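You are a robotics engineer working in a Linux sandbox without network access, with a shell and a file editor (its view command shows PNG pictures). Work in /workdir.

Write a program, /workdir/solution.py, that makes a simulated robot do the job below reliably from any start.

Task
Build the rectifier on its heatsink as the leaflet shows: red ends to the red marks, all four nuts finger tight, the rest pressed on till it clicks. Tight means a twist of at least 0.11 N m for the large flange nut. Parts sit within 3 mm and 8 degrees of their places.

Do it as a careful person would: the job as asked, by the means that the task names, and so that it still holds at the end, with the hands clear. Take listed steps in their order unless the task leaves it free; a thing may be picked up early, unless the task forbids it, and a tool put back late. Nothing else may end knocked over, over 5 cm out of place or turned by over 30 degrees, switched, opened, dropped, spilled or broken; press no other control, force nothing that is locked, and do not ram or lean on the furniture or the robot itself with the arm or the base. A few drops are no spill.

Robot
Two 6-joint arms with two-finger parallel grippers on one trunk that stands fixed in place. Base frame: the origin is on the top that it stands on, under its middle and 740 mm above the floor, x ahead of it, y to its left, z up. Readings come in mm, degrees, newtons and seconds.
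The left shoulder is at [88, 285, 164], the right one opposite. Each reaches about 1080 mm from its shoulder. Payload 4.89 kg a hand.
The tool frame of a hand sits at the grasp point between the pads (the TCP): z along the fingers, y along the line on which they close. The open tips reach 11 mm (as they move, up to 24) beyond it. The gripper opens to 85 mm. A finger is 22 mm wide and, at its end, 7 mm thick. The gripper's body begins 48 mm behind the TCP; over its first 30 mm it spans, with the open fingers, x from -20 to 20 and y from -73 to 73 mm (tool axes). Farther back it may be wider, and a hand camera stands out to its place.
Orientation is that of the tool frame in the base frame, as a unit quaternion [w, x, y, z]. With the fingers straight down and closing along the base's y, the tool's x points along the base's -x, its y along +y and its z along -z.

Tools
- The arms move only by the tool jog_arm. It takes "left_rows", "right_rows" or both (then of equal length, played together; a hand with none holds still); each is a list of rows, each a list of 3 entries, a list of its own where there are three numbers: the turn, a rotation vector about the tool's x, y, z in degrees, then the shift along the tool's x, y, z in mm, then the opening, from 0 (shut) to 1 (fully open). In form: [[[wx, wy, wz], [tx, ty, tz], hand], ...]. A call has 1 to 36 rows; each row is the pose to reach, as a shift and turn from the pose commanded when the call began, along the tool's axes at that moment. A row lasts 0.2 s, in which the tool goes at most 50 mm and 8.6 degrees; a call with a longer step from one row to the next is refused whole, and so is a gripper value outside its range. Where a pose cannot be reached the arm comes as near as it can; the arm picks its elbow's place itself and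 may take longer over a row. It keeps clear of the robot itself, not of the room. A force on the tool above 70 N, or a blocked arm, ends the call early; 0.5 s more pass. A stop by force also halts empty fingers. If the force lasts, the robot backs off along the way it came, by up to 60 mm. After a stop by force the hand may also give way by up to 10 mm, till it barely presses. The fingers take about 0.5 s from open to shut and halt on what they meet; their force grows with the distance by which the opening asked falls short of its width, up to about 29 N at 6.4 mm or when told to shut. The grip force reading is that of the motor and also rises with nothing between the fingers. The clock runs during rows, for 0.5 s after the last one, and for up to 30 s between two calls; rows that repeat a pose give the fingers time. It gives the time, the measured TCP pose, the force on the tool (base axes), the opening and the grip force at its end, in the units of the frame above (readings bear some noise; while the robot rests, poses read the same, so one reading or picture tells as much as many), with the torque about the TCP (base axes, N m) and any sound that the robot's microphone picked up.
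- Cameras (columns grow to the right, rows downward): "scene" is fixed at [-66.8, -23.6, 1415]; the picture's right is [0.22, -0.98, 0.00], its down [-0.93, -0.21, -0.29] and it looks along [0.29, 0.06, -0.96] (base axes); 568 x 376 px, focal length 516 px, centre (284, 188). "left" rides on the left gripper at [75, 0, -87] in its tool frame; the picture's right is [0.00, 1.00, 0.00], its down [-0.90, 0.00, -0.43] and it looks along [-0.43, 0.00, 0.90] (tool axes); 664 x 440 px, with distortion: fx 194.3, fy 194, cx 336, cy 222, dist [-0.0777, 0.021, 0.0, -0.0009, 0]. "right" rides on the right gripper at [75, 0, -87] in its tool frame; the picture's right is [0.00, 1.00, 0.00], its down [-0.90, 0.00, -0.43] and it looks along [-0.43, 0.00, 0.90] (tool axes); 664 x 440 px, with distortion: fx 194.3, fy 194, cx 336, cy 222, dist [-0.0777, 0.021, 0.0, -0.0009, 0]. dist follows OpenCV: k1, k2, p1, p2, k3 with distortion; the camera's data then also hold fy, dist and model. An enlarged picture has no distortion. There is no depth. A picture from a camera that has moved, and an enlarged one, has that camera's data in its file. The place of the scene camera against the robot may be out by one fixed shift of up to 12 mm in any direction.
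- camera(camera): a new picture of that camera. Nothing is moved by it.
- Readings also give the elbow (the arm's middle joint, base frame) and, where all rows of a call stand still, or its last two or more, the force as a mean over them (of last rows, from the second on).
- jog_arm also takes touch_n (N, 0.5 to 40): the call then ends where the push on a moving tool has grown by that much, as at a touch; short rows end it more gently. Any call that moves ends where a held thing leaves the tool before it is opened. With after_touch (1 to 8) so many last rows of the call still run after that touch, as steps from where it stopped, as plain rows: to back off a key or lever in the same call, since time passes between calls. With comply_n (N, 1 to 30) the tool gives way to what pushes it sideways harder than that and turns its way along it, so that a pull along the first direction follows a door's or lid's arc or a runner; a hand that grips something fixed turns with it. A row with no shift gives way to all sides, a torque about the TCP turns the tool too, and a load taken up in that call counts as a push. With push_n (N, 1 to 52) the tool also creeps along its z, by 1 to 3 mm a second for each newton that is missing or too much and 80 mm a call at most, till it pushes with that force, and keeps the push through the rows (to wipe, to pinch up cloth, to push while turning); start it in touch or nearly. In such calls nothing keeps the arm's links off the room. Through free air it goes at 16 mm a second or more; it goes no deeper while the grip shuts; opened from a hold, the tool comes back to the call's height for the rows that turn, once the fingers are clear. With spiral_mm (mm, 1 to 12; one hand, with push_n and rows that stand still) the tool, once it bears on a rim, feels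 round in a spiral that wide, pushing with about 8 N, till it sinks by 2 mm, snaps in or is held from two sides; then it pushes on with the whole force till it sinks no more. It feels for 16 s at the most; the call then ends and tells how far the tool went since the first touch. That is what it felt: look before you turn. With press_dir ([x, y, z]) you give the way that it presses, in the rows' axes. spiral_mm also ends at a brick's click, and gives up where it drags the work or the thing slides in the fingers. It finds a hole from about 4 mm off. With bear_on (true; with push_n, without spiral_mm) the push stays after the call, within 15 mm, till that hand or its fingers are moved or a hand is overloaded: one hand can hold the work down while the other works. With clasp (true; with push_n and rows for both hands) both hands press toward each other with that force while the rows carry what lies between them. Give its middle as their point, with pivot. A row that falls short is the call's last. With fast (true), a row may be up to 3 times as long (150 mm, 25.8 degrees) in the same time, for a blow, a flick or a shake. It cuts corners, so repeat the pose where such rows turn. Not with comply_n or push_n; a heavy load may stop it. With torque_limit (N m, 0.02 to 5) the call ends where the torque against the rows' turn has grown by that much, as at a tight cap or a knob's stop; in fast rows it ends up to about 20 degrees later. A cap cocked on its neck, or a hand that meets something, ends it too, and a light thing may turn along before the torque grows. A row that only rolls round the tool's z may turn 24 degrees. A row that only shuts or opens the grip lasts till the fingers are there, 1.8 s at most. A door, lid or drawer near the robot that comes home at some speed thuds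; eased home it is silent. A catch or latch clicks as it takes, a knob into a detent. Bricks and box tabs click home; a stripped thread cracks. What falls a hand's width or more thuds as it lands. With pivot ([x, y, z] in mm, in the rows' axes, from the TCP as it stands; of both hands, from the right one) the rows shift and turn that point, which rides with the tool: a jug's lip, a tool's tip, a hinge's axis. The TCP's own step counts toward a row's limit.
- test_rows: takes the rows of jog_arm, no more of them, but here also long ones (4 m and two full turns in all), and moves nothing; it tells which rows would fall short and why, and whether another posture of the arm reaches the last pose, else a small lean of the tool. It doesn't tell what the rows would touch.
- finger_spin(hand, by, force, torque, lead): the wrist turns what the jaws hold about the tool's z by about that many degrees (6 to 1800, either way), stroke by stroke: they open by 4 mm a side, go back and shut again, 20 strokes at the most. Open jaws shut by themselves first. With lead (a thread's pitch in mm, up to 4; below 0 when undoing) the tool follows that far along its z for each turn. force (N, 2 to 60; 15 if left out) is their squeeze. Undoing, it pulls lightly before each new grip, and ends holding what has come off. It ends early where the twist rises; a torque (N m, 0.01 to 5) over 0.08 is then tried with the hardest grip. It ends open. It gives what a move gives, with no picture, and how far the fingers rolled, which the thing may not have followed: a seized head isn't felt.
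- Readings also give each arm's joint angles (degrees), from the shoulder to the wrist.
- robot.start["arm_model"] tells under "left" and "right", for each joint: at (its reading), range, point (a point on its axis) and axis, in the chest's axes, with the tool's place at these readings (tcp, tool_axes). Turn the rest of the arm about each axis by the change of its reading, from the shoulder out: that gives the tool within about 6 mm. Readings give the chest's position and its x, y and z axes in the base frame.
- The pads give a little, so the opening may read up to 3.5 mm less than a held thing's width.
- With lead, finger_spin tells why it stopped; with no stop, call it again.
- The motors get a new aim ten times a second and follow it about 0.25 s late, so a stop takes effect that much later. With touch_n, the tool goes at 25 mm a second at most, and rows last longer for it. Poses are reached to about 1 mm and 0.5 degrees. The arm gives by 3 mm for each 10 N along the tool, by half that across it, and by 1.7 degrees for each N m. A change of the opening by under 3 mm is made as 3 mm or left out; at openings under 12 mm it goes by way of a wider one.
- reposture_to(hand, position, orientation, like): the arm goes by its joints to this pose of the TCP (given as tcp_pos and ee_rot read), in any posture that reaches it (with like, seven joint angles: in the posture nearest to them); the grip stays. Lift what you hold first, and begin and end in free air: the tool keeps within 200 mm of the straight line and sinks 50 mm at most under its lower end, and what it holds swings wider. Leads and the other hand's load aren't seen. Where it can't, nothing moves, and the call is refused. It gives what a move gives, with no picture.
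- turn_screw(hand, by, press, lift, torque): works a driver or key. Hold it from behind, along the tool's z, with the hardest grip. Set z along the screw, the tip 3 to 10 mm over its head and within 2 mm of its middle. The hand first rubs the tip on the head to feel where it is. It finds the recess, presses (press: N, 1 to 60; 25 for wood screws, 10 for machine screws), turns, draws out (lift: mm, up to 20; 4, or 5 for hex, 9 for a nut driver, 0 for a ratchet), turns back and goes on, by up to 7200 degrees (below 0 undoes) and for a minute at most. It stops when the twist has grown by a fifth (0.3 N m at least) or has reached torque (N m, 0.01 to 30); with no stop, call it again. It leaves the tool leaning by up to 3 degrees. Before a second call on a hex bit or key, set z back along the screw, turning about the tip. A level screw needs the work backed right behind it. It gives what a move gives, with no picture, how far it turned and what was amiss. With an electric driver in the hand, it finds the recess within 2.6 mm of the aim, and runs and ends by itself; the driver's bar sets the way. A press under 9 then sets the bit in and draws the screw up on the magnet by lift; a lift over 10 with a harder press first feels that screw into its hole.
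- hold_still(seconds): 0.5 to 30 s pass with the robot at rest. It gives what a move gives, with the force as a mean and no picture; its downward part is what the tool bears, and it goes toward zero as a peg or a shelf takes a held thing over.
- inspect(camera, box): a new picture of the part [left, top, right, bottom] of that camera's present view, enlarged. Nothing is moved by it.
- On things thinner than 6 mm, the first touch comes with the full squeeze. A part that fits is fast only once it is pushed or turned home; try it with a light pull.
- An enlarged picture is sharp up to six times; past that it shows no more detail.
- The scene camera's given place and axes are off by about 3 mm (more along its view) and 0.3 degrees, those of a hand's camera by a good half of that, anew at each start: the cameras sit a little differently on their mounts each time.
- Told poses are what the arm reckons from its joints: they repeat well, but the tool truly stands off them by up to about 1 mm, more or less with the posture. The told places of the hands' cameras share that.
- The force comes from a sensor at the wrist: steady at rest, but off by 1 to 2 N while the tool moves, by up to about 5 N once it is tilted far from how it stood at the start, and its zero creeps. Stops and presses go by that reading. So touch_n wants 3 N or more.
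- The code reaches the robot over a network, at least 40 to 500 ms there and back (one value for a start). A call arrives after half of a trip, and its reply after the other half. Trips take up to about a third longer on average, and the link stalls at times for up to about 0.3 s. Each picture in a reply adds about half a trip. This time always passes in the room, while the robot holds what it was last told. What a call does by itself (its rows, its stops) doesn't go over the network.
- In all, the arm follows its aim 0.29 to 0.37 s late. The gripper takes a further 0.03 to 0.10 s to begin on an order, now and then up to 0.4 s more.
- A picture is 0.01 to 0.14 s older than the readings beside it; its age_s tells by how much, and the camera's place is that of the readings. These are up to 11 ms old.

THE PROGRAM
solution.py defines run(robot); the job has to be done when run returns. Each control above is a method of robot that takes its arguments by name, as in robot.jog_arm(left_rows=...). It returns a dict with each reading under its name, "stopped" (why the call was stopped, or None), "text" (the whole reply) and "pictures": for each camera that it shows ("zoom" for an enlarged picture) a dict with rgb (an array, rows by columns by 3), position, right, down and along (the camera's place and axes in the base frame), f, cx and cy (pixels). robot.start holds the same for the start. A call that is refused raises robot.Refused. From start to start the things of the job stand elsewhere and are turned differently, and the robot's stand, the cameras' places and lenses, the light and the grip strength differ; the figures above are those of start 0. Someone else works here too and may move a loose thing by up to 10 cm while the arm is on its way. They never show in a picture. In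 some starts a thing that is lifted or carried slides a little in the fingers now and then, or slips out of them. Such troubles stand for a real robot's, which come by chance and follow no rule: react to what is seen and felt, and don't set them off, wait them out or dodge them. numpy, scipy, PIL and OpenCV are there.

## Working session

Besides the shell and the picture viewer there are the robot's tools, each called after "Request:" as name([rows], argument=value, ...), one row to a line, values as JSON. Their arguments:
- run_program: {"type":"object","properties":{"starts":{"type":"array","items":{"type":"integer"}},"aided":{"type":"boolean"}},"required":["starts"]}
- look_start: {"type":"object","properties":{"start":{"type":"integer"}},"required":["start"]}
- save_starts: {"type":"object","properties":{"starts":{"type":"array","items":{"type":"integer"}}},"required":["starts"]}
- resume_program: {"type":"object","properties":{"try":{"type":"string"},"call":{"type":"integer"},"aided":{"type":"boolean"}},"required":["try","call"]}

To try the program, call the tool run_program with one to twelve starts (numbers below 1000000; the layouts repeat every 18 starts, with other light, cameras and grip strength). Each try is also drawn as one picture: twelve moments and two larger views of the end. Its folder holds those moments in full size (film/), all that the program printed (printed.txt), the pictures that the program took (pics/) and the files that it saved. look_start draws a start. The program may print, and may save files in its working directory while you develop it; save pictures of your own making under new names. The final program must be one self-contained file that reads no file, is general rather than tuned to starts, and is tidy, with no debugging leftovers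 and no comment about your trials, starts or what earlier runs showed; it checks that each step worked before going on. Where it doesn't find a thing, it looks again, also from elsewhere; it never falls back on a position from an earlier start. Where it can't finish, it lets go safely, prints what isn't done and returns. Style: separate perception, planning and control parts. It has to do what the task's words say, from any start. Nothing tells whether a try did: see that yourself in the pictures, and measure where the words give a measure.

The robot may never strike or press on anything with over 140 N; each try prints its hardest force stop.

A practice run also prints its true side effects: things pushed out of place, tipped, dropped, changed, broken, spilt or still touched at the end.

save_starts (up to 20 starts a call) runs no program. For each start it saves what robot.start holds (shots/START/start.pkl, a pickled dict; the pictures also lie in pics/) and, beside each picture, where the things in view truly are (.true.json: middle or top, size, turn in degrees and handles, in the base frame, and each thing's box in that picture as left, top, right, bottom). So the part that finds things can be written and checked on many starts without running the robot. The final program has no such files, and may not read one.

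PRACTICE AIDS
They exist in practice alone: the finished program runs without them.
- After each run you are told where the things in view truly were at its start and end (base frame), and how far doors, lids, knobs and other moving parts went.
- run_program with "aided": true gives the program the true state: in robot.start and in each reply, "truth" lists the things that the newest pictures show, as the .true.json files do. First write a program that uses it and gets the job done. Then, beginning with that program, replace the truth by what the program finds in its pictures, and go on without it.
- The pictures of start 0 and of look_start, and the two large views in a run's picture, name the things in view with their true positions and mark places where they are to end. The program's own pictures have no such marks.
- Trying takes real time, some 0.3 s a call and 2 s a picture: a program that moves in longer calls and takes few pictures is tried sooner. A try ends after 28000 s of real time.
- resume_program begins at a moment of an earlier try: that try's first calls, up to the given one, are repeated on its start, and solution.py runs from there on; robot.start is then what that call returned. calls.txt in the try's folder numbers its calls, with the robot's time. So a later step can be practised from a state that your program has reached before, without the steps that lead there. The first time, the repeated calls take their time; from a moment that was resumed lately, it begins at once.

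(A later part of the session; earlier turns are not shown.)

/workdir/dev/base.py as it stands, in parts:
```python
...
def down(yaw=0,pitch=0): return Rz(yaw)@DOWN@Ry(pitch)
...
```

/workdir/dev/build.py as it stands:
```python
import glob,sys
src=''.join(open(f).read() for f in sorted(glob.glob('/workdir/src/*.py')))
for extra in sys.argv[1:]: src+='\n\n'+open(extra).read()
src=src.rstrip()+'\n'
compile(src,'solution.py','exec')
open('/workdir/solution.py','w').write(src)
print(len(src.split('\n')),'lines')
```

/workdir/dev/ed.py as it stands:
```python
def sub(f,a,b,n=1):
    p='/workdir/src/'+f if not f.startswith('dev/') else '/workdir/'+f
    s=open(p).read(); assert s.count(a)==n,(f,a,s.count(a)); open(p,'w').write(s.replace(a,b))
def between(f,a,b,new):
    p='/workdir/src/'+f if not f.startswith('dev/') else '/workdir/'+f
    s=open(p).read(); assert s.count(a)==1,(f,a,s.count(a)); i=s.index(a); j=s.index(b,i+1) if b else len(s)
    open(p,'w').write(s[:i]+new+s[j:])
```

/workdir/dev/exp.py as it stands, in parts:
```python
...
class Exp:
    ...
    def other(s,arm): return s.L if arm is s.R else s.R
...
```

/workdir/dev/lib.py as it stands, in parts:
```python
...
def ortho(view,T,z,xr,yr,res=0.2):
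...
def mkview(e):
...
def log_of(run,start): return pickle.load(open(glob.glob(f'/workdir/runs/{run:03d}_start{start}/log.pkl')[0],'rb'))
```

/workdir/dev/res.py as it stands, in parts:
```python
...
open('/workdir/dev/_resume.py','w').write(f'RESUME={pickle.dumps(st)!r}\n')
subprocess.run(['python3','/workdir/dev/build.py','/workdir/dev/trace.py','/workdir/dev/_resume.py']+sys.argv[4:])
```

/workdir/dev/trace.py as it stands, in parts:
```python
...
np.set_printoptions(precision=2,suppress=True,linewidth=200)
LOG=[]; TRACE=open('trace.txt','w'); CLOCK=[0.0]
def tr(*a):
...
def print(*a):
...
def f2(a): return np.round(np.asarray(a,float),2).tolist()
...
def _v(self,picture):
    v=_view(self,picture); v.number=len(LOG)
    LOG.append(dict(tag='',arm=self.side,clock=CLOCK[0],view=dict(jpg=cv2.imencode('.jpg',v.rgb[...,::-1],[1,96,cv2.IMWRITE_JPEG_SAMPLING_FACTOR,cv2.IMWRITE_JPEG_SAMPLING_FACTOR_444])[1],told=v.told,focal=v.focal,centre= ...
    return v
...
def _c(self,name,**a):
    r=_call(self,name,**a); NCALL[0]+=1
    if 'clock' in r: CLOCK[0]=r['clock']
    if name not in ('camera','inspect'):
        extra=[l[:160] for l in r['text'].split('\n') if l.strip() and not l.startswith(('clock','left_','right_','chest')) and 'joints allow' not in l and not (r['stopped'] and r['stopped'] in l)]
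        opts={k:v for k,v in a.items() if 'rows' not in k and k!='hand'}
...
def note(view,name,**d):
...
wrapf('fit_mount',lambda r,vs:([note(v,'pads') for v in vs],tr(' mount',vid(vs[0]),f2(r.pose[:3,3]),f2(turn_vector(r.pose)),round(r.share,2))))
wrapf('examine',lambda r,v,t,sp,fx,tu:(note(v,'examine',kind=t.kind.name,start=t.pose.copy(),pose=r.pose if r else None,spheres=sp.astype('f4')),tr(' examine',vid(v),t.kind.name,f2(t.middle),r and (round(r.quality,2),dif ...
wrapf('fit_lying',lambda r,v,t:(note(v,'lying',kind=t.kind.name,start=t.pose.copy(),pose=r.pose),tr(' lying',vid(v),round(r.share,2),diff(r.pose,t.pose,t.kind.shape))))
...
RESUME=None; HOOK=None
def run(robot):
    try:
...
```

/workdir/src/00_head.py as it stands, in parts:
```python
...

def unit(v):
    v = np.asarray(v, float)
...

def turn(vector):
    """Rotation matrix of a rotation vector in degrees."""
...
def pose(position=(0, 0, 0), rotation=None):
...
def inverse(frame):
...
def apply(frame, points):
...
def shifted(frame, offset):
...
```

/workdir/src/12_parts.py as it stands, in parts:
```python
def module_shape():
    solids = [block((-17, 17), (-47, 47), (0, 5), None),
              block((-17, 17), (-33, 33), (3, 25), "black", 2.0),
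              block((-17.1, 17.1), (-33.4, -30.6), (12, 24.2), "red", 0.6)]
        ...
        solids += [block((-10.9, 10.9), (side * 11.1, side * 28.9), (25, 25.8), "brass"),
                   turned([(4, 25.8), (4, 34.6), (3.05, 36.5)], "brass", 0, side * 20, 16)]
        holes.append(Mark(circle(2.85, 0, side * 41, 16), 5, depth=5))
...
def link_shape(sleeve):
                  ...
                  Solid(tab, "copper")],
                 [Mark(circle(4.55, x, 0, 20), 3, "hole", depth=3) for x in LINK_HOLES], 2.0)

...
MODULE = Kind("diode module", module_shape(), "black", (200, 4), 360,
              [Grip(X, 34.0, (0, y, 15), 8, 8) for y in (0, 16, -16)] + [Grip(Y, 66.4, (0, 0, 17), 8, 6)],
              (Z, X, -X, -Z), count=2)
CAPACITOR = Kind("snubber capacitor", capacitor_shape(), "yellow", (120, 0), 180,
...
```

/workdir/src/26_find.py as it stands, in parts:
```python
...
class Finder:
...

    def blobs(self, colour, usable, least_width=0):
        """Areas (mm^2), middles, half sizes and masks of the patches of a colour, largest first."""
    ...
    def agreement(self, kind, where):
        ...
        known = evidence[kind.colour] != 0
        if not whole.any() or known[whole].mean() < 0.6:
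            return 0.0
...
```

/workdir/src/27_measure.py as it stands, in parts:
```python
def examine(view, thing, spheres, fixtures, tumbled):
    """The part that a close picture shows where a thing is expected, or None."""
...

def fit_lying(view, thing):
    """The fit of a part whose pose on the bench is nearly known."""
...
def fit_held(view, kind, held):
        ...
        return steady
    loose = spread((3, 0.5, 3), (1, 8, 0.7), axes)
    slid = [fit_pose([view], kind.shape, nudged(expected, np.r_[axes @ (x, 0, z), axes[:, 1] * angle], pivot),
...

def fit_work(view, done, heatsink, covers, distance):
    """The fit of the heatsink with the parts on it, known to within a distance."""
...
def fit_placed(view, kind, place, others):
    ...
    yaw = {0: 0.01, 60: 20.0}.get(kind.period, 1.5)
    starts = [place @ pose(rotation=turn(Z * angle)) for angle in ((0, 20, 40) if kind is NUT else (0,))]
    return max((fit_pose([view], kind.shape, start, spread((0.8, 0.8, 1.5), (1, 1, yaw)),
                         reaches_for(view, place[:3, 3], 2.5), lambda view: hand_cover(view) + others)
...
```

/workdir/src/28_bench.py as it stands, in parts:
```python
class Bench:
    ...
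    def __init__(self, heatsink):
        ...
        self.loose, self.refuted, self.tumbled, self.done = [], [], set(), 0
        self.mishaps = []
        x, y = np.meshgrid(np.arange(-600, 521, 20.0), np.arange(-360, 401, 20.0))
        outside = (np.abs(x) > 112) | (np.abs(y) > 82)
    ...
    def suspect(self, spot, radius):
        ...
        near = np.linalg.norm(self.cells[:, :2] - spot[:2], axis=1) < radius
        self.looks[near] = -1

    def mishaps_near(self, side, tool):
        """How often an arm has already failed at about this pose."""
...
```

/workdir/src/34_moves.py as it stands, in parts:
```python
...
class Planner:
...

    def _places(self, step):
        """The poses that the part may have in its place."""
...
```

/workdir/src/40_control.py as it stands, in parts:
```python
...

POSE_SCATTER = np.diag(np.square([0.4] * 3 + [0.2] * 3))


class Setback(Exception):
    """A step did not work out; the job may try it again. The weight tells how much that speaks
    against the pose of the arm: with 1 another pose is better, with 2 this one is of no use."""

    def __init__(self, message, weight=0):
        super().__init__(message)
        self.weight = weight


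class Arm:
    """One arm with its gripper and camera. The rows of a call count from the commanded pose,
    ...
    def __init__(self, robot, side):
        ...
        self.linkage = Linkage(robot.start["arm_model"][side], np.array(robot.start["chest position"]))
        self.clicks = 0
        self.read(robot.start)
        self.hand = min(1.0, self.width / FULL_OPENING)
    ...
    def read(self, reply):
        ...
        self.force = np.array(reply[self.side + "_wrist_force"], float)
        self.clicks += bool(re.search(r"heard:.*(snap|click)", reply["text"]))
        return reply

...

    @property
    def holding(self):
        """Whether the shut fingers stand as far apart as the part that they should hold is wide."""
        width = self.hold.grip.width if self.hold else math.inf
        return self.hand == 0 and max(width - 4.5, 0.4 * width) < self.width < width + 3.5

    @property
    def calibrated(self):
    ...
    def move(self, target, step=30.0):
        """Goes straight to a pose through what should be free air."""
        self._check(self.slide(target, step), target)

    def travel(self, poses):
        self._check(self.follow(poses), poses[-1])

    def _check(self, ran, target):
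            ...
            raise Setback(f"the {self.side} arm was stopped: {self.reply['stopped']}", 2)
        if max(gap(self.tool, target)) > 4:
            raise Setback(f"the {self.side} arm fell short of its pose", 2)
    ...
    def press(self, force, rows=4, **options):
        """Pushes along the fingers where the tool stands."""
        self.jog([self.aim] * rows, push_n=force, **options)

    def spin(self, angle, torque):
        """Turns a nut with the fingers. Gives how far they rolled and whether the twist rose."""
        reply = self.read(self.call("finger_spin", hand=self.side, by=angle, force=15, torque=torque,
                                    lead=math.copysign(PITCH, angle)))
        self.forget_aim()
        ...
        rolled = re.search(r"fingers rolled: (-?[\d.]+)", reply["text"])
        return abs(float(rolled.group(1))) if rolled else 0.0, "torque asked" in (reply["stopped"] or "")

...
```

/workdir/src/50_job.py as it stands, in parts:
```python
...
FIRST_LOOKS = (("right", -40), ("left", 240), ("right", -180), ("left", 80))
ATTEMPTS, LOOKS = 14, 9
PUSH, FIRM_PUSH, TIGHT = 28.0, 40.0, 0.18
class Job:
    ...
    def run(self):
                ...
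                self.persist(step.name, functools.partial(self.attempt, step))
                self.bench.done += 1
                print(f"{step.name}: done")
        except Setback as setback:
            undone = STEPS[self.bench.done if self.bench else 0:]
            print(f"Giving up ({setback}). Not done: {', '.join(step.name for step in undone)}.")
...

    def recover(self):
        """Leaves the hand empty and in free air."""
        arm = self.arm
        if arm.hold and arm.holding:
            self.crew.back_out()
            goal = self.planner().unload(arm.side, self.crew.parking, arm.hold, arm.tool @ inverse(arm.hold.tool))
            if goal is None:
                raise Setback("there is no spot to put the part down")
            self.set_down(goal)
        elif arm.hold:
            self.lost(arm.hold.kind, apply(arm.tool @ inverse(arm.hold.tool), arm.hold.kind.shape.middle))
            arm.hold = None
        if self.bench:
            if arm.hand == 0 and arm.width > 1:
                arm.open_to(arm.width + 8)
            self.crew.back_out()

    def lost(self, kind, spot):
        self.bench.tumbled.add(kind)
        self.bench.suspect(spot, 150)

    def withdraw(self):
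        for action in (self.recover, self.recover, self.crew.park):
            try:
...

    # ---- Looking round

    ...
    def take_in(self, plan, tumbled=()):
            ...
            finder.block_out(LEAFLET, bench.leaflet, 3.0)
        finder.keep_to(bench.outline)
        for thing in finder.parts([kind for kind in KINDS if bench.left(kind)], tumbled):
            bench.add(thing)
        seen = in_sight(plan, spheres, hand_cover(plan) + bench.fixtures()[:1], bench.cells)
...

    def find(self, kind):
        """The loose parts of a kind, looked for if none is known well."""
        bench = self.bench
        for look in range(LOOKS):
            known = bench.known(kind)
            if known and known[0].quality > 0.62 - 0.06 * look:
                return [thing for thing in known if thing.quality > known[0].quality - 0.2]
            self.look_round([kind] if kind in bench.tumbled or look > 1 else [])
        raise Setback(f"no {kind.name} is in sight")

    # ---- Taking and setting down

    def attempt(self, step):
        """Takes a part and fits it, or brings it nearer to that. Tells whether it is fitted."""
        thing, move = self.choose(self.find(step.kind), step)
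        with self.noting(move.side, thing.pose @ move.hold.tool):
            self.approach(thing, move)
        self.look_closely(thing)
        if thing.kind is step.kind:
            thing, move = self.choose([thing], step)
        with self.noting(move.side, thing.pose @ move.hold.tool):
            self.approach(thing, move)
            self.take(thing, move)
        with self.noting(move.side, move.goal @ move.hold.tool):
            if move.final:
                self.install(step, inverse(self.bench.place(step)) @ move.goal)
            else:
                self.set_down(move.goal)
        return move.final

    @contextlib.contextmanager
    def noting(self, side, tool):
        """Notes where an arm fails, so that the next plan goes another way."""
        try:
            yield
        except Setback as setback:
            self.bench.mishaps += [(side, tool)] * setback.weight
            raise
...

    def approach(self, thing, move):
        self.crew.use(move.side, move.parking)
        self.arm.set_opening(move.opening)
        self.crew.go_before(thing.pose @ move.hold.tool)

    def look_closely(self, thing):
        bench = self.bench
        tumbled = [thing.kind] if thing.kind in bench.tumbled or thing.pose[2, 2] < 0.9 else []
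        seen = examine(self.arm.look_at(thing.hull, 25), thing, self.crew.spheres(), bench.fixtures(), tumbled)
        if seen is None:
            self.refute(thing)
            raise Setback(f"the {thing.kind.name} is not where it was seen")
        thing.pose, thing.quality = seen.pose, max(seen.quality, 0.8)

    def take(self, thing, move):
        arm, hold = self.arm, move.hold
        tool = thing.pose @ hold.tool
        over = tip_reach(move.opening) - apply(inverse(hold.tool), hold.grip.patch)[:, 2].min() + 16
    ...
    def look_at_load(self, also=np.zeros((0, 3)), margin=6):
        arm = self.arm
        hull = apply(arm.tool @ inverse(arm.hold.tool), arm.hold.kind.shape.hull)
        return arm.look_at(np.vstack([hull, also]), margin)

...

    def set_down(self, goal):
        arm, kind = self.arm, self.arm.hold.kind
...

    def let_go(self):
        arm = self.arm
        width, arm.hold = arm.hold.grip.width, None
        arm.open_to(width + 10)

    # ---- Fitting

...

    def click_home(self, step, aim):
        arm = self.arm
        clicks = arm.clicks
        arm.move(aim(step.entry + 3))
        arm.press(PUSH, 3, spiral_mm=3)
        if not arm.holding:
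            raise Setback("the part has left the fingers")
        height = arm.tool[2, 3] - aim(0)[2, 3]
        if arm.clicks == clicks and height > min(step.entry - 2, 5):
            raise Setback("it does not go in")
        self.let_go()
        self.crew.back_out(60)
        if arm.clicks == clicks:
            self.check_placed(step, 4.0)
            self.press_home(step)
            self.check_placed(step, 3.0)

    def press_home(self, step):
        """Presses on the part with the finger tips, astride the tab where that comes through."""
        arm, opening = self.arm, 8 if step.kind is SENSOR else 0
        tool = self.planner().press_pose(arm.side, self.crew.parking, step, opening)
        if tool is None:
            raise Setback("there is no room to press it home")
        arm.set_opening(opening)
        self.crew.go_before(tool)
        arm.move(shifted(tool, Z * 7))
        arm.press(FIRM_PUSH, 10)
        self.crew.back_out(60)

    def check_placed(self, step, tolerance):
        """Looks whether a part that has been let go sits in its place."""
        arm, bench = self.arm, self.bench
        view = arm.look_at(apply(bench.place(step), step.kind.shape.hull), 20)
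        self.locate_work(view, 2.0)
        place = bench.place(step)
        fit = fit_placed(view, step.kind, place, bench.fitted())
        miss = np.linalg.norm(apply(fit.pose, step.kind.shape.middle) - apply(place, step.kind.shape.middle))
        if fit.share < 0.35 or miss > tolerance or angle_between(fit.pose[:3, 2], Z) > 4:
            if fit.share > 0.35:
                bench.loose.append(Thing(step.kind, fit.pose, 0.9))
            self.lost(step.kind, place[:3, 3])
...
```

View /workdir/v/a.png

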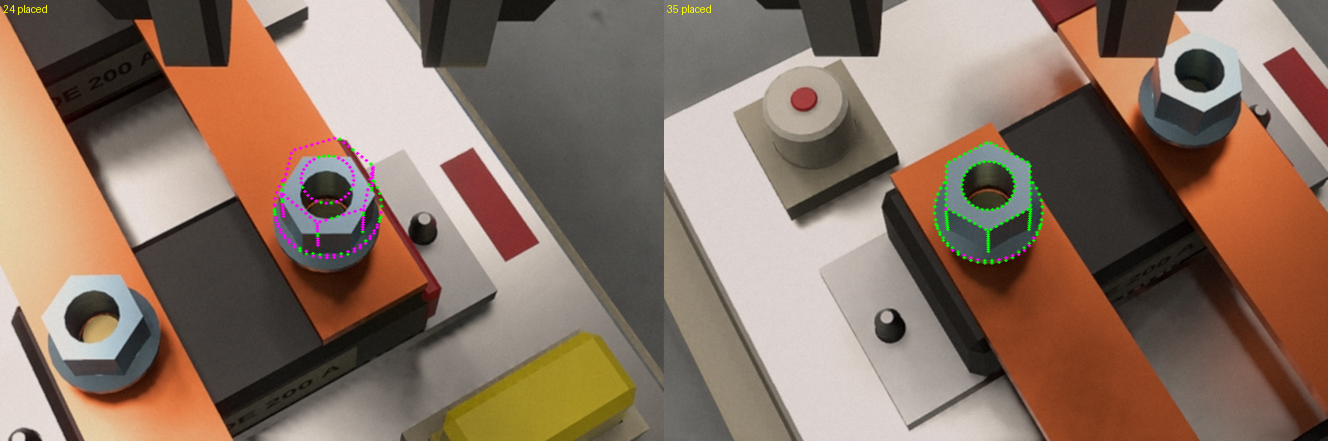

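```bash
cd /workdir && cat > /tmp/l.py <<'E'
exec(open('/workdir/dev/lib.py').read())
L=log_of(21,69); ims=[]
for n in (26,110):
    e=L[n]; v=mkview(e); T=[d for k,d in e['calls'] if k=='lying'][0]['pose']
    s=np.sign(apply(inverse(T),v.eye)[0])
    F=T@pose((17*s,0,0),np.array([Y*s,Z,X*s]).T)
    ims.append(ortho(v,F,0,(-50,50),(-3,38),0.125))
Image.fromarray(np.vstack(ims)).save('/workdir/v/a.png')
E
python3 /tmp/l.py
```

```text
(no output)
```

View /workdir/v/a.png

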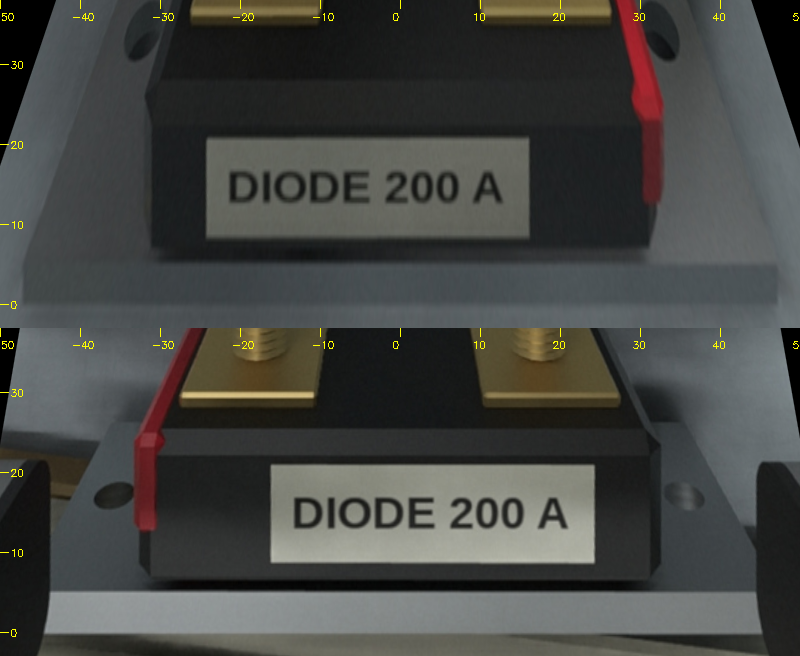

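```bash
cd /workdir && cp -r src /tmp/src_021 && cat > /tmp/e.py <<'E'
exec(open('/workdir/dev/ed.py').read())
# ---- shapes
sub('12_parts.py' if 'def module_shape' in open('/workdir/src/12_parts.py').read() else '10_shapes.py','block((-17, 17), (-33, 33), (3, 25), "black", 2.0),','block((-17, 17), (-33, 33), (5, 25), "black", 2.0),')
sub('12_parts.py','''                   turned([(4, 25.8), (4, 34.6), (3.05, 36.5)], "brass", 0, side * 20, 16)]''','''                   turned([(4, 25.8), (4, 34.6), (3.05, 36.5)], "brass", 0, side * 20, 16),
                   block((side * 16.5, side * 17.05), (-16.2, 24.2), (8.5, 21), None)]''')
sub('12_parts.py','''                 [Mark(circle(4.55, x, 0, 20), 3, "hole", depth=3) for x in LINK_HOLES], 2.0)''','''                 [Mark(circle(4.55, x, 0, 20), z, "hole", 3, facing)
                  for x in LINK_HOLES for z, facing in ((3, 1), (0, -1))], 2.0)''')
sub('12_parts.py','''              [Grip(X, 34.0, (0, y, 15), 8, 8) for y in (0, 16, -16)] + [Grip(Y, 66.4, (0, 0, 17), 8, 6)],
              (Z, X, -X, -Z), count=2)''','''              (Grip(X, 34.0, (0, 0, 15), 8, 8), Grip(Y, 66.4, (0, 0, 17), 8, 6),
               Grip(X, 34.0, (0, 16, 15), 8, 8), Grip(X, 34.0, (0, -16, 15), 8, 8)),
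              (Z, X, -X, unit((0.69, 0, -0.72)), unit((-0.69, 0, -0.72))), count=2)''')
# ---- held fit
between('27_measure.py','    loose = spread((3, 0.5, 3)','def fit_work','''    loose, best = spread((3, 0.5, 3), (1, 8, 0.7), axes), steady
    for swing in (0, 12, 24, 36, 48, 60, 75, 90):
        fits = [fit_pose([view], kind.shape, nudged(expected, np.r_[axes @ (x, 0, z), axes[:, 1] * angle], pivot),
                         loose, reaches, hand_cover)
                for x in (0, -4, 4) for z in (0, 4, 9) for angle in {swing, -swing}]
        best = max(best, *fits, key=lambda fit: fit.share)
        if swing and best.share > 0.52:
            break
    return best if best.share > steady.share + 0.1 else steady


''')
between('27_measure.py','    starts = [place @ pose(rotation','    return max((fit_pose([view], kind.shape, start, spread((0.8','''    starts = [place]
    if kind is NUT:
        starts = [place @ pose(Z * rise, turn(Z * angle)) for angle in (0, 20, 40) for rise in (0, 3, 6.5)]
''')
# ---- control
sub('40_control.py','''        self._check(self.slide(target, step), target)

    def travel(self, poses):
        self._check(self.follow(poses), poses[-1])
''','''        ran = self.slide(target, step)
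        if ran and max(gap(self.tool, target)) > SHORTFALL:
            self.forget_aim()
            ran = self.slide(target, step)
        self._check(ran, target)

    def travel(self, poses):
        self._check(self.follow(poses), poses[-1])
''')
sub('40_control.py','if max(gap(self.tool, target)) > 4:','if max(gap(self.tool, target)) > SHORTFALL:')
sub('40_control.py','POSE_SCATTER = np.diag(np.square([0.4] * 3 + [0.2] * 3))\n','POSE_SCATTER = np.diag(np.square([0.4] * 3 + [0.2] * 3))\nSHORTFALL = 4.0\n')
sub('40_control.py','''    def spin(self, angle, torque):''','''    def twist(self, angle, pivot, force):
        """Turns the tool clockwise about the vertical through a point, and pushes meanwhile."""
        self.jog([nudged(self.aim, np.r_[0, 0, 0, -Z * part], pivot) for part in np.arange(7.5, angle + 1, 7.5)],
                 push_n=force)

    def spin(self, angle, torque):''')
sub('40_control.py','''lead=math.copysign(PITCH, angle)))''','''lead=PITCH))''')
sub('40_control.py','''    @property
    def calibrated(self):''','''    @property
    def load(self):
        """The pose of the part in the hand."""
        return self.tool @ inverse(self.hold.tool)

    @property
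    def calibrated(self):''')
# ---- bench
sub('28_bench.py','''        self.mishaps = []
''','''        self.mishaps, self.stirred = [], False
''')
sub('28_bench.py','''        self.looks[near] = -1
''','''        self.looks[near], self.stirred = -1, True
''')
E
python3 /tmp/e.py; grep -n "def unload" -A10 src/34_moves.py | head -3
```

```text
83:    def unload(self, side, parking, hold, where):
84-        """A pose on the bench at which a part that is held at a pose can be let go, or None."""
85-        ups = sorted(hold.kind.ups, key=lambda up: -up @ where[2, :3])
```

```bash
cd /workdir && cat > /tmp/e.py <<'E'
exec(open('/workdir/dev/ed.py').read())
J='50_job.py'
between(J,'ATTEMPTS, LOOKS','    @property\n    def arm','''ATTEMPTS, LOOKS = 20, 9
PUSH, FIRM_PUSH, TIGHT = 28.0, 40.0, 0.18
MISHAPS = (Setback, ArithmeticError, LookupError, ValueError, cv2.error)


class Progress:
    """How far the part of a step has come: whether it is `laid` in its place and `fast` there,
    how far it was turned, and how often it was pressed or turned anew."""

    def __init__(self):
        self.laid, self.fast, self.rolled, self.efforts = False, False, 0.0, 0


class Job:
    """Fits the parts step by step, and checks each before it goes on."""

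    def __init__(self, robot):
        self.crew, self.bench, self.progress, self.lookouts = Crew(robot), None, Progress(), []

''')
sub(J,'''                self.bench.done += 1
''','''                self.bench.done, self.progress = self.bench.done + 1, Progress()
''')
sub(J,'''            except Setback as setback:
                print(f"{name}: {setback}")''','''            except MISHAPS as mishap:
                print(f"{name}: {mishap}")''')
between(J,'    def recover(self):','    # ---- Looking round','''    def recover(self):
        """Leaves the hand empty and in free air."""
        arm = self.arm
        if arm.holding:
            self.put_back()
        elif arm.hold:
            self.bench.lose(arm.hold.kind, apply(arm.load, arm.hold.kind.shape.middle))
            arm.hold = None
        if self.bench:
            if arm.hand == 0 and arm.width > 1:
                arm.open_to(arm.width + 8)
            self.crew.back_out()

    def withdraw(self):
        for _ in range(4):
            try:
                self.recover()
                self.crew.park()
                return
            except MISHAPS as mishap:
                print(f"While withdrawing: {mishap}")

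''')
sub(J,'''        finder.keep_to(bench.outline)
''','''        finder.keep_to(bench.outline)
        bench.loose = [thing for thing in bench.loose if not finder.misses(thing)]
''')
between(J,'    def find(self, kind):','    # ---- Taking','''    def find(self, kind):
        """The loose parts of a kind. It looks round first where none is known well, or where
        something has been stirred up."""
        bench = self.bench
        for look in range(LOOKS):
            known = [thing for thing in bench.known(kind) if thing.quality > 0.62 - 0.06 * max(0, look - 1)]
            if known and not (bench.stirred and (look == 0 or look < 3 and len(known) < bench.left(kind))):
                bench.stirred = False
                return [thing for thing in known if thing.quality > known[0].quality - 0.2]
            self.look_round(bench.tumbled | ({kind} if look > 1 else set()))
        raise Setback(f"no {kind.name} is in sight")

''')
between(J,'    def attempt(self, step):','    @contextlib','''    def attempt(self, step):
        """Gets on with a step. Tells whether its part is fitted."""
        if not self.progress.laid:
            self.fetch(step)
        return self.progress.laid and (self.progress.fast or self.secure(step))

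    def fetch(self, step):
        """Takes a part to its place, or else makes that easier for the next attempt."""
        thing, move = self.choose(self.find(step.kind), step)
        self.approach(thing, move)
        self.look_closely(thing)
        if thing.kind is step.kind:
            thing, move = self.choose([thing], step)
            if thing.kind is not step.kind:
                return
            self.approach(thing, move)
        with self.noting(move.side, thing.pose @ move.hold.tool):
            self.take(thing, move)
        with self.noting(move.side, move.goal @ move.hold.tool):
            if move.final:
                self.install(step, inverse(self.bench.place(step)) @ move.goal)
            else:
                self.set_down(move.goal)

''')
between(J,'    def approach(self','    def take(self','''    def approach(self, thing, move):
        with self.noting(move.side, thing.pose @ move.hold.tool):
            self.crew.use(move.side, move.parking)
            self.arm.set_opening(move.opening)
            self.crew.go_before(thing.pose @ move.hold.tool)

    def look_closely(self, thing):
        bench = self.bench
        rivals = [kind for kind in KINDS if kind.colour == thing.kind.colour and bench.left(kind)]
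        tumbled = rivals if thing.kind in bench.tumbled or thing.pose[2, 2] < 0.9 else []
        seen = examine(self.arm.look_at(thing.hull, 35), thing, rivals, tumbled, self.crew.spheres(), bench.fixtures())
        if seen is None or seen.kind is not thing.kind:
            self.refute(thing)
            raise Setback(f"the {thing.kind.name} is not where it was seen")
        thing.pose, thing.quality = seen.pose, max(seen.quality, 0.8)

''')
sub(J,'''        hull = apply(arm.tool @ inverse(arm.hold.tool), arm.hold.kind.shape.hull)
        return arm.look_at(np.vstack([hull, also]), margin)''','''        return arm.look_at(np.vstack([apply(arm.load, arm.hold.kind.shape.hull), also]), margin)''')
between(J,'    def set_down(self, goal):','    def let_go','''    def put_back(self):
        """Lays the part in the hand on a free spot, however it hangs."""
        arm = self.arm
        with contextlib.suppress(Setback):
            self.check_hold(self.look_at_load(margin=20))
        self.crew.back_out()
        goal = self.planner().unload(arm.side, self.crew.parking, arm.hold, arm.load)
        with self.noting(arm.side, goal @ arm.hold.tool):
            self.set_down(goal, anyway=True)

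    def set_down(self, goal, anyway=False):
        """Lowers the part till it touches. Where that comes too early, it lets go only `anyway`."""
        arm, kind, tool = self.arm, self.arm.hold.kind, goal @ self.arm.hold.tool
        self.crew.go_over(tool)
        if not anyway:
            arm.move(shifted(tool, Z * 34))
        arm.feel(shifted(tool, -Z * 6), step=5.0)
        if arm.tool[2, 3] < tool[2, 3] + 9:
            self.bench.loose.append(Thing(kind, goal, 0.95))
        elif anyway:
            self.bench.lose(kind, goal[:3, 3])
        else:
            self.bench.suspect(goal[:3, 3], 100)
            raise Setback("the spot for the part is not free")
        self.let_go()

''')
sub(J,'''        arm.open_to(width + 10)
''','''        arm.open_to(width + 10)
        self.crew.back_out(60)
''')
between(J,'    def click_home(self','def run(robot)','''    def click_home(self, step, aim):
        arm, progress = self.arm, self.progress
        arm.move(aim(step.entry + 3))
        progress.fast = arm.press(PUSH, 3, spiral_mm=3)
        if not progress.fast and (not arm.holding or arm.tool[2, 3] - aim(0)[2, 3] > min(step.entry - 2, 5)):
            raise Setback("it does not go in")
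        progress.laid = True
        self.let_go()

    def lay_on(self, step, aim):
        arm = self.arm
        arm.feel(aim(-3), step=2.0)
        if arm.tool[2, 3] - aim(0)[2, 3] > 3.5:
            raise Setback("it does not go over the studs")
        self.progress.laid = True
        self.let_go()

    def screw_on(self, step, aim):
        """Starts the nut on its thread, and tries that with a light pull before the fingers open."""
        arm = self.arm
        if not arm.feel(aim(step.entry - 4), step=1.5):
            raise Setback("it did not meet the stud")
        arm.twist(45, arm.load[:3, 3], 4.0)
        height = arm.tool[2, 3]
        if not arm.feel(shifted(arm.aim, Z * 5), step=1.0) or arm.tool[2, 3] > height + 1.5:
            raise Setback("its thread did not catch")
        self.progress.laid, arm.hold = True, None
        arm.press(4.0)
        self.tighten(step.entry - 1.2)

    def tighten(self, travel):
        """Spins the nut down. It is fast if the twist rises once it has gone down that far."""
        rolled, stop = 0.0, None
        while not stop and rolled < 360 * (travel + 3) / PITCH:
            angle, stop = self.arm.spin(1800, TIGHT)
            rolled += max(angle, 100)
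        self.progress.fast = "torque asked" in (stop or "") and rolled > 360 * travel / PITCH
        self.arm.open_to(26)
        self.crew.back_out(60)

    def secure(self, step):
        """Looks at a part that is laid in its place, and makes it fast. Tells whether it is."""
        progress, rise = self.progress, self.check_placed(step)
        if step.fastening == "lay" or step.fastening == "click" and progress.efforts > 1 and rise < 1:
            return True
        progress.efforts += 1
        if step.fastening == "click":
            self.press_home(step)
        else:
            self.turn_anew(step, rise)
        return progress.fast

    def check_placed(self, step):
        """Looks whether the part is in its place. Gives how far it stands above its seat."""
        arm, bench = self.arm, self.bench
        view = arm.look_at(apply(bench.place(step), step.kind.shape.hull), 20)
        self.locate_work(view, 4.0)
        place, middle = bench.place(step), step.kind.shape.middle
        fit = fit_placed(view, step.kind, place, bench.fitted())
        *miss, rise = apply(fit.pose, middle) - apply(place, middle)
        if (fit.share < 0.35 or math.hypot(*miss) > 2.5 or angle_between(fit.pose[:3, 2], Z) > 5
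                or rise > (2.5 if step.fastening == "lay" else 8.0)):
            self.progress = Progress()
            bench.lose(step.kind, place[:3, 3])
            raise Setback("it does not sit in its place")
        return rise

    def press_home(self, step):
        """Presses on the part with the finger tips, astride the tab where that comes through."""
        arm, opening = self.arm, 8 if step.kind is SENSOR else 0
        tool = self.planner().working_pose(arm.side, self.crew.parking, step, step.press, opening)
        arm.set_opening(opening)
        self.crew.go_before(tool)
        arm.move(shifted(tool, Z * 9))
        self.progress.fast = arm.press(FIRM_PUSH, 10)
        self.crew.back_out(60)

    def turn_anew(self, step, rise):
        """Takes a new grip on a nut that stands on its stud, and tightens it."""
        arm, opening = self.arm, 24
        tool = self.planner().working_pose(arm.side, self.crew.parking, step, rise + 4.5, opening)
        arm.set_opening(opening)
        self.crew.go_before(tool)
        arm.move(shifted(tool, Z * 20))
        arm.feel(tool, 7.0)
        self.tighten(rise - 1.2)


''')
sub(J,'''        self.laid, self.fast, self.rolled, self.efforts = False, False, 0.0, 0''','''        self.laid, self.fast, self.efforts = False, False, 0''')
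sub(J,'''    how far it was turned, and how often it was pressed or turned anew."""''','''    and how often it has been pressed or turned anew."""''')
sub(J,'''        while not stop and rolled < 360 * (travel + 3) / PITCH:''','''        while not stop and rolled < 360 * (travel + 5) / PITCH:''')
sub('40_control.py','''        """Pushes along the fingers where the tool stands."""
        self.jog([self.aim] * rows, push_n=force, **options)
''','''        """Pushes along the fingers where the tool stands. Tells whether something clicked."""
        self.jog([self.aim] * rows, push_n=force, **options)
        return bool(re.search(r"heard:.*(snap|click)", self.reply["text"]))
''')
sub('40_control.py','''        self.clicks += bool(re.search(r"heard:.*(snap|click)", reply["text"]))
''','')
sub('40_control.py','''        self.clicks = 0
''','')
sub('40_control.py','''Gives how far they rolled and whether the twist rose."""''','''Gives how far they rolled, and why they stopped early."""''')
sub('40_control.py',''', "torque asked" in (reply["stopped"] or "")''',''', reply["stopped"]''')
sub('28_bench.py','''    def mishaps_near(''','''    def lose(self, kind, spot):
        """A part has got away near a spot, and may lie any way up."""
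        self.tumbled.add(kind)
        self.suspect(spot, 150)

    def mishaps_near(''')
M='34_moves.py'
between(M,'    def unload(self','    def _places','''    def unload(self, side, parking, hold, where):
        """The pose on the bench in which to let go of a part that is held at a pose: at rest on a
        free spot if that can be done, else there as it hangs, else straight below."""
        thing, obstacles = Thing(hold.kind, where), self.bench.obstacles()
        for up in (max(hold.kind.ups, key=lambda up: up @ where[2, :3]), -hold.tool[:3, 2]):
            for _, goal in sorted(self._spots(thing, up, 0), key=lambda goal: goal[0] + gap(goal[1], where)[1] / 40):
                if self._station(side, parking, hold, goal, obstacles)[0] < math.inf:
                    return goal
        return shifted(where, -Z * thing.hull[:, 2].min())

    def working_pose(self, side, parking, step, height, opening):
        """The best pose with the finger tips at a height over the place of a step."""
        grip, place = Grip(X, opening, (0, 0, 0), 0, 0), self.bench.place(step)
        options = []
        for yaw in range(0, 360, 180 if step.kind is SENSOR else 30):
            tool = pose((0, 0, height + tip_reach(opening)), pointing_down(yaw + 90))
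            cost, _ = self._station(side, parking, Hold(step.kind, grip, tool), place, self.bench.obstacles(), (0,))
            roll = self.linkages[side].posture(place @ tool)[5] if cost < math.inf else 0
            options.append((cost, abs(roll), yaw, place @ tool))
        cost, *_, tool = min(options)
        if cost == math.inf:
            raise Setback("there is no room to work on it")
        return tool

''')
between('40_control.py','class Setback(Exception)','class Arm:','')
sub('00_head.py','''def unit(v):''','''class Setback(Exception):
    """A step did not work out; the job may try it again. The weight tells how much that speaks
    against the pose of the arm: with 1 another pose is better, with 2 this one is of no use."""

    def __init__(self, message, weight=0):
        super().__init__(message)
        self.weight = weight


def unit(v):''')
F='26_find.py'
sub(F,'''    def blobs(self''','''    def misses(self, thing):
        """Whether the spot of a thing is in clear view, and it is not there."""
        return self.shows(thing.hull, self.free).all() and self.agreement(thing.kind, thing.pose) < 0.25

    def blobs(self''')
sub(F,'''        if not whole.any() or known[whole].mean() < 0.6:''','''        if not any(mask.any() for mask in masks.values()) or known[whole].mean() < 0.6:''')
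between('27_measure.py','def examine(','def fit_lying','''def examine(view, thing, kinds, tumbled, spheres, fixtures):
    """The part of one of these kinds that a close picture shows where a thing is expected, or None."""
    corners = view.on_level(view.project(thing.hull), 0.0)[:, :2]
    plan = PlanView([view], corners.min(0) - 40, corners.max(0) + 40,
                    max(0.2, (np.ptp(corners, axis=0).max() + 80) / 500))
    finder = Finder(plan, spheres, fixtures)
    found = [finder.refine(thing.kind, thing.pose), *finder.parts(kinds, tumbled, thing.level)]
    near = [other for other in found if np.linalg.norm(other.middle - thing.middle) < thing.kind.shape.radius + 15]
    best = max(near, key=lambda other: other.quality + 0.04 * (other.pose[2, 2] > 0.9))
    return best if best.quality > LEAST_FIND + 0.05 else None


''')
sub('dev/trace.py',"lambda r,v,t,sp,fx,tu:","lambda r,v,t,ks,tu,sp,fx:")
E
python3 /tmp/e.py && python3 dev/build.py dev/trace.py && grep -n "self.lost\|clicks" src/*
```

```text
2461 lines
```

```bash
cd /workdir && cat > /tmp/e.py <<'E'
exec(open('/workdir/dev/ed.py').read())
sub('50_job.py','''        self.arm.open_to(26)
''','''        if self.arm.width < 19:
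            self.arm.open_to(23)
''')
sub('dev/trace.py',"mount=v.mount),calls=[]))","mount=v.mount),calls=[],truth=TRUTH[0]))")
sub('dev/trace.py',"    if 'clock' in r: CLOCK[0]=r['clock']\n","    if 'clock' in r: CLOCK[0]=r['clock']\n    TRUTH[0]=r.get('truth')\n")
sub('dev/trace.py',"LOG=[]; TRACE","LOG=[]; TRUTH=[None]; TRACE")
E
python3 /tmp/e.py; cat > dev/h_drop.py <<'E'
def HOOK(job):
    job.persist('h',job.find_heatsink); job.persist('s',job.survey); b=job.bench
    x,y=b.origin[:2,3]; done={(315,225):1,(315,-75):4,(215,25):2,(265,-25):6}.get((round((x-15)/50)*50+15,round((y-25)/50)*50+25),6)
    for step in STEPS[:done]:
        job.persist(step.name,functools.partial(job.attempt,step)); b.done+=1; job.progress=Progress()
    rng=np.random.default_rng(done)
    def install(step,variant):
        arm=job.arm; place=b.place(step)@variant
        for k in range(8):
            goal=place.copy(); goal[2,3]=46
            goal[:2,3]=apply(b.heatsink,np.r_[rng.uniform(-1,1,2)*(70,40),0])[:2] if step.kind.shape.radius<40 else place[:2,3]+rng.uniform(-20,20,2)
            try: job.crew.go_over(goal@arm.hold.tool); break
            except Setback: pass
        tr('DROP',step.name,f2(arm.load[:3,3])); arm.hold=None; arm.open_to(FULL_OPENING); job.progress.laid=job.progress.fast=True
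        job.crew.back_out(60); got=0
        for dx,dy,yaw in ((-60,0,0),(0,60,90),(0,-60,-90),(-40,60,0),(-40,-60,0),(60,0,180)):
            tool=pose((*(b.heatsink[:2,3]+(dx,dy)),330),pointing_down(yaw))
            try:
                if job.crew.space().clearance(arm.linkage.posture(tool))<15: continue
                job.crew.go(tool)
            except Setback: continue
            v=arm.look_at(apply(b.heatsink,HEATSINK_BODY.hull),25); note(v,'stray',kind=step.kind.name,H=b.heatsink,done=b.done,spheres=job.crew.spheres().astype('f4')); got+=1
            if got==2: break
    job.install=install
    todo=[s for s in STEPS[done:] if s.name!='black link' and (done>=4 or s.name not in('nut 3','nut 4'))]
    todo.sort(key=lambda s:s.kind.shape.radius>60)
    for step in todo:
        try: job.persist(step.name,functools.partial(job.attempt,step))
        except Setback as e: print(e)
        job.progress=Progress()
E
python3 dev/build.py dev/trace.py dev/h_drop.py
```

```text
2495 lines
```

Request:
run_program(starts=[58,60,61,67], aided=true)

```text
start 58: the program ran to its end; ended at 293 s after 214 calls; force stops 0; side effects: none; picture: runs/024_start58/film.png
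truly, at the start (base frame, mm): red sleeved link middle [267.0, 536.0, 21.0], turned -7.0 degrees; black sleeved link middle [456.0, 261.0, 21.0], turned 71.0 degrees; diode module middle [188.0, 409.0, 18.0], turned -130.0 degrees; large flange nut middle [254.0, 27.0, 6.0], turned -47.0 degrees; large flange nut middle [416.0, 68.0, 6.0], turned -144.0 degrees; diode module middle [145.0, 187.0, 18.0], turned 89.0 degrees; large flange nut middle [418.0, 351.0, 6.0], turned 178.0 degrees; large flange nut middle [343.0, 39.0, 6.0], turned -23.0 degrees; terminal boot middle [407.0, 3.0, 14.0], turned 162.0 degrees; current sensor middle [209.0, -109.0, 9.0], turned -125.0 degrees; thermal switch middle [462.0, 93.0, 10.0], turned -50.0 degrees; snubber capacitor middle [170.0, 89.0, 13.0], turned -20.0 degrees; leaflet middle [629.0, 225.0, 133.0], turned -90.0 degrees; link rest middle [410.0, 460.0, 7.0], turned -90.0 degrees; finned heatsink middle [315.0, 225.0, 33.0], turned -90.0 degrees
truly, at the end (base frame, mm): red sleeved link middle [176.0, 199.0, 11.0], turned -103.0 degrees; black sleeved link middle [452.0, 172.0, 21.0], turned 62.0 degrees; diode module middle [319.0, 280.0, 69.0], turned -93.0 degrees; large flange nut middle [254.0, 27.0, 6.0], turned -47.0 degrees; large flange nut middle [416.0, 68.0, 6.0], turned -144.0 degrees; diode module middle [314.0, 189.0, 64.0], turned -90.0 degrees; large flange nut middle [278.0, 218.0, 52.0], turned 155.0 degrees; large flange nut middle [319.0, 178.0, 78.0], turned -107.0 degrees; terminal boot middle [335.0, 229.0, 52.0], turned 111.0 degrees; current sensor middle [338.0, 250.0, 66.0], turned -91.0 degrees; thermal switch middle [309.0, 252.0, 56.0], turned -42.0 degrees; snubber capacitor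 middle [514.0, 238.0, 7.0], turned 95.0 degrees; finned heatsink middle [314.0, 225.0, 33.0], turned -90.0 degrees; link rest middle [410.0, 460.0, 7.0], turned -90.0 degrees; leaflet middle [629.0, 225.0, 133.0], turned -90.0 degrees
[83] second diode module: the right arm fell short of its pose

start 60: the program ran to its end; ended at 379 s after 313 calls; force stops 0; side effects: none; picture: runs/024_start60/film.png
truly, at the start (base frame, mm): red sleeved link middle [486.0, 219.0, 21.0], turned 97.0 degrees; black sleeved link middle [400.0, 288.0, 21.0], turned -87.0 degrees; diode module middle [98.0, 221.0, 18.0], turned 53.0 degrees; large flange nut middle [285.0, -302.0, 6.0], turned 63.0 degrees; large flange nut middle [149.0, -57.0, 6.0], turned 72.0 degrees; diode module middle [463.0, -77.0, 18.0], turned 163.0 degrees; large flange nut middle [484.0, -168.0, 6.0], turned -5.0 degrees; large flange nut middle [221.0, -127.0, 6.0], turned 44.0 degrees; terminal boot middle [486.0, -208.0, 14.0], turned -135.0 degrees; current sensor middle [186.0, -368.0, 9.0], turned 180.0 degrees; thermal switch middle [260.0, -255.0, 10.0], turned -107.0 degrees; snubber capacitor middle [412.0, -289.0, 13.0], turned 13.0 degrees; finned heatsink middle [315.0, -75.0, 33.0], turned -90.0 degrees; leaflet middle [619.0, -88.0, 133.0], turned -90.0 degrees; link rest middle [410.0, 160.0, 7.0], turned -90.0 degrees
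truly, at the end (base frame, mm): red sleeved link middle [253.0, -111.0, 36.0], turned -89.0 degrees; black sleeved link middle [400.0, 288.0, 21.0], turned -87.0 degrees; diode module middle [315.0, -111.0, 64.0], turned -90.0 degrees; large flange nut middle [281.0, -143.0, 52.0], turned 60.0 degrees; large flange nut middle [318.0, -67.0, 54.0], turned -72.0 degrees; diode module middle [315.0, -39.0, 64.0], turned -90.0 degrees; large flange nut middle [315.0, -137.0, 52.0], turned -3.0 degrees; large flange nut middle [213.0, -213.0, 8.0], turned -102.0 degrees; terminal boot middle [264.0, -275.0, 14.0], turned 160.0 degrees; current sensor middle [309.0, -308.0, 19.0], turned -77.0 degrees; thermal switch middle [350.0, -153.0, 56.0], turned -105.0 degrees; snubber capacitor middle [279.0, 3.0, 59.0], turned 90.0 degrees; finned heatsink middle [315.0, -75.0, 33.0], turned -90.0 degrees; link rest middle [410.0, 160.0, 7.0], turned -90.0 degrees; leaflet middle [619.0, -88.0, 133.0], turned -90.0 degrees
[219] nut 3: the fingers met something beside the large flange nut

start 61: the program ran to its end; ended at 294 s after 221 calls; force stops 0; side effects: none; picture: runs/024_start61/film.png
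truly, at the start (base frame, mm): red sleeved link middle [52.0, 139.0, 21.0], turned 97.0 degrees; black sleeved link middle [313.0, 421.0, 21.0], turned -65.0 degrees; diode module middle [357.0, 148.0, 18.0], turned -126.0 degrees; diode module middle [198.0, 422.0, 18.0], turned 159.0 degrees; large flange nut middle [202.0, 203.0, 6.0], turned -170.0 degrees; terminal boot middle [202.0, -168.0, 14.0], turned -94.0 degrees; current sensor middle [368.0, -11.0, 9.0], turned -6.0 degrees; snubber capacitor middle [255.0, -186.0, 13.0], turned -59.0 degrees; leaflet middle [529.0, 25.0, 133.0], turned -90.0 degrees; link rest middle [263.0, 289.0, 7.0], turned -77.0 degrees
truly, at the end (base frame, mm): red sleeved link middle [110.0, -39.0, 21.0], turned -81.0 degrees; black sleeved link middle [313.0, 421.0, 21.0], turned -65.0 degrees; diode module middle [215.0, -11.0, 64.0], turned -90.0 degrees; large flange nut middle [65.0, -200.0, 6.0], turned 166.0 degrees; large flange nut middle [126.0, 79.0, 8.0], turned -98.0 degrees; diode module middle [215.0, 61.0, 64.0], turned -89.0 degrees; large flange nut middle [241.0, 14.0, 52.0], turned 76.0 degrees; large flange nut middle [143.0, -242.0, 6.0], turned 80.0 degrees; terminal boot middle [197.0, 27.0, 60.0], turned 25.0 degrees; current sensor middle [174.0, 29.0, 67.0], turned 117.0 degrees; thermal switch middle [61.0, -20.0, 8.0], turned -90.0 degrees; snubber capacitor middle [223.0, 25.0, 62.0], turned 58.0 degrees; finned heatsink middle [215.0, 25.0, 33.0], turned -90.0 degrees; link rest middle [263.0, 289.0, 7.0], turned -77.0 degrees; leaflet middle [529.0, 25.0, 133.0], turned -90.0 degrees

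start 67: the program ran to its end; ended at 428 s after 280 calls; force stops 0; side effects: none; picture: runs/024_start67/film.png
truly, at the start (base frame, mm): red sleeved link middle [334.0, 334.0, 21.0], turned -17.0 degrees; black sleeved link middle [448.0, 23.0, 21.0], turned -86.0 degrees; diode module middle [155.0, 139.0, 18.0], turned -58.0 degrees; large flange nut middle [242.0, -364.0, 6.0], turned -98.0 degrees; large flange nut middle [27.0, -224.0, 6.0], turned -169.0 degrees; diode module middle [97.0, -118.0, 18.0], turned -35.0 degrees; large flange nut middle [400.0, 9.0, 6.0], turned 9.0 degrees; large flange nut middle [439.0, -215.0, 6.0], turned 118.0 degrees; terminal boot middle [275.0, -201.0, 14.0], turned -137.0 degrees; current sensor middle [411.0, -301.0, 9.0], turned 90.0 degrees; thermal switch middle [434.0, -135.0, 10.0], turned -130.0 degrees; snubber capacitor middle [367.0, -173.0, 13.0], turned -3.0 degrees; leaflet middle [579.0, -25.0, 133.0], turned -90.0 degrees; link rest middle [360.0, 210.0, 7.0], turned -90.0 degrees; finned heatsink middle [265.0, -25.0, 33.0], turned -90.0 degrees
truly, at the end (base frame, mm): red sleeved link middle [245.0, -43.0, 93.0], turned -90.0 degrees; black sleeved link middle [285.0, -7.0, 93.0], turned 90.0 degrees; diode module middle [265.0, -61.0, 64.0], turned -90.0 degrees; large flange nut middle [252.0, -50.0, 81.0], turned -120.0 degrees; large flange nut middle [276.0, -94.0, 52.0], turned -150.0 degrees; diode module middle [265.0, 11.0, 64.0], turned -90.0 degrees; large flange nut middle [259.0, -8.0, 79.0], turned 5.0 degrees; large flange nut middle [253.0, -30.0, 81.0], turned 90.0 degrees; terminal boot middle [151.0, -51.0, 14.0], turned 88.0 degrees; current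 sensor middle [391.0, 79.0, 9.0], turned 131.0 degrees; thermal switch middle [300.0, -103.0, 56.0], turned -129.0 degrees; snubber capacitor middle [229.0, 53.0, 59.0], turned 90.0 degrees; finned heatsink middle [265.0, -25.0, 33.0], turned -90.0 degrees; link rest middle [360.0, 210.0, 7.0], turned -90.0 degrees; leaflet middle [579.0, -25.0, 133.0], turned -90.0 degrees
[181] red link: the part has left the fingers
```

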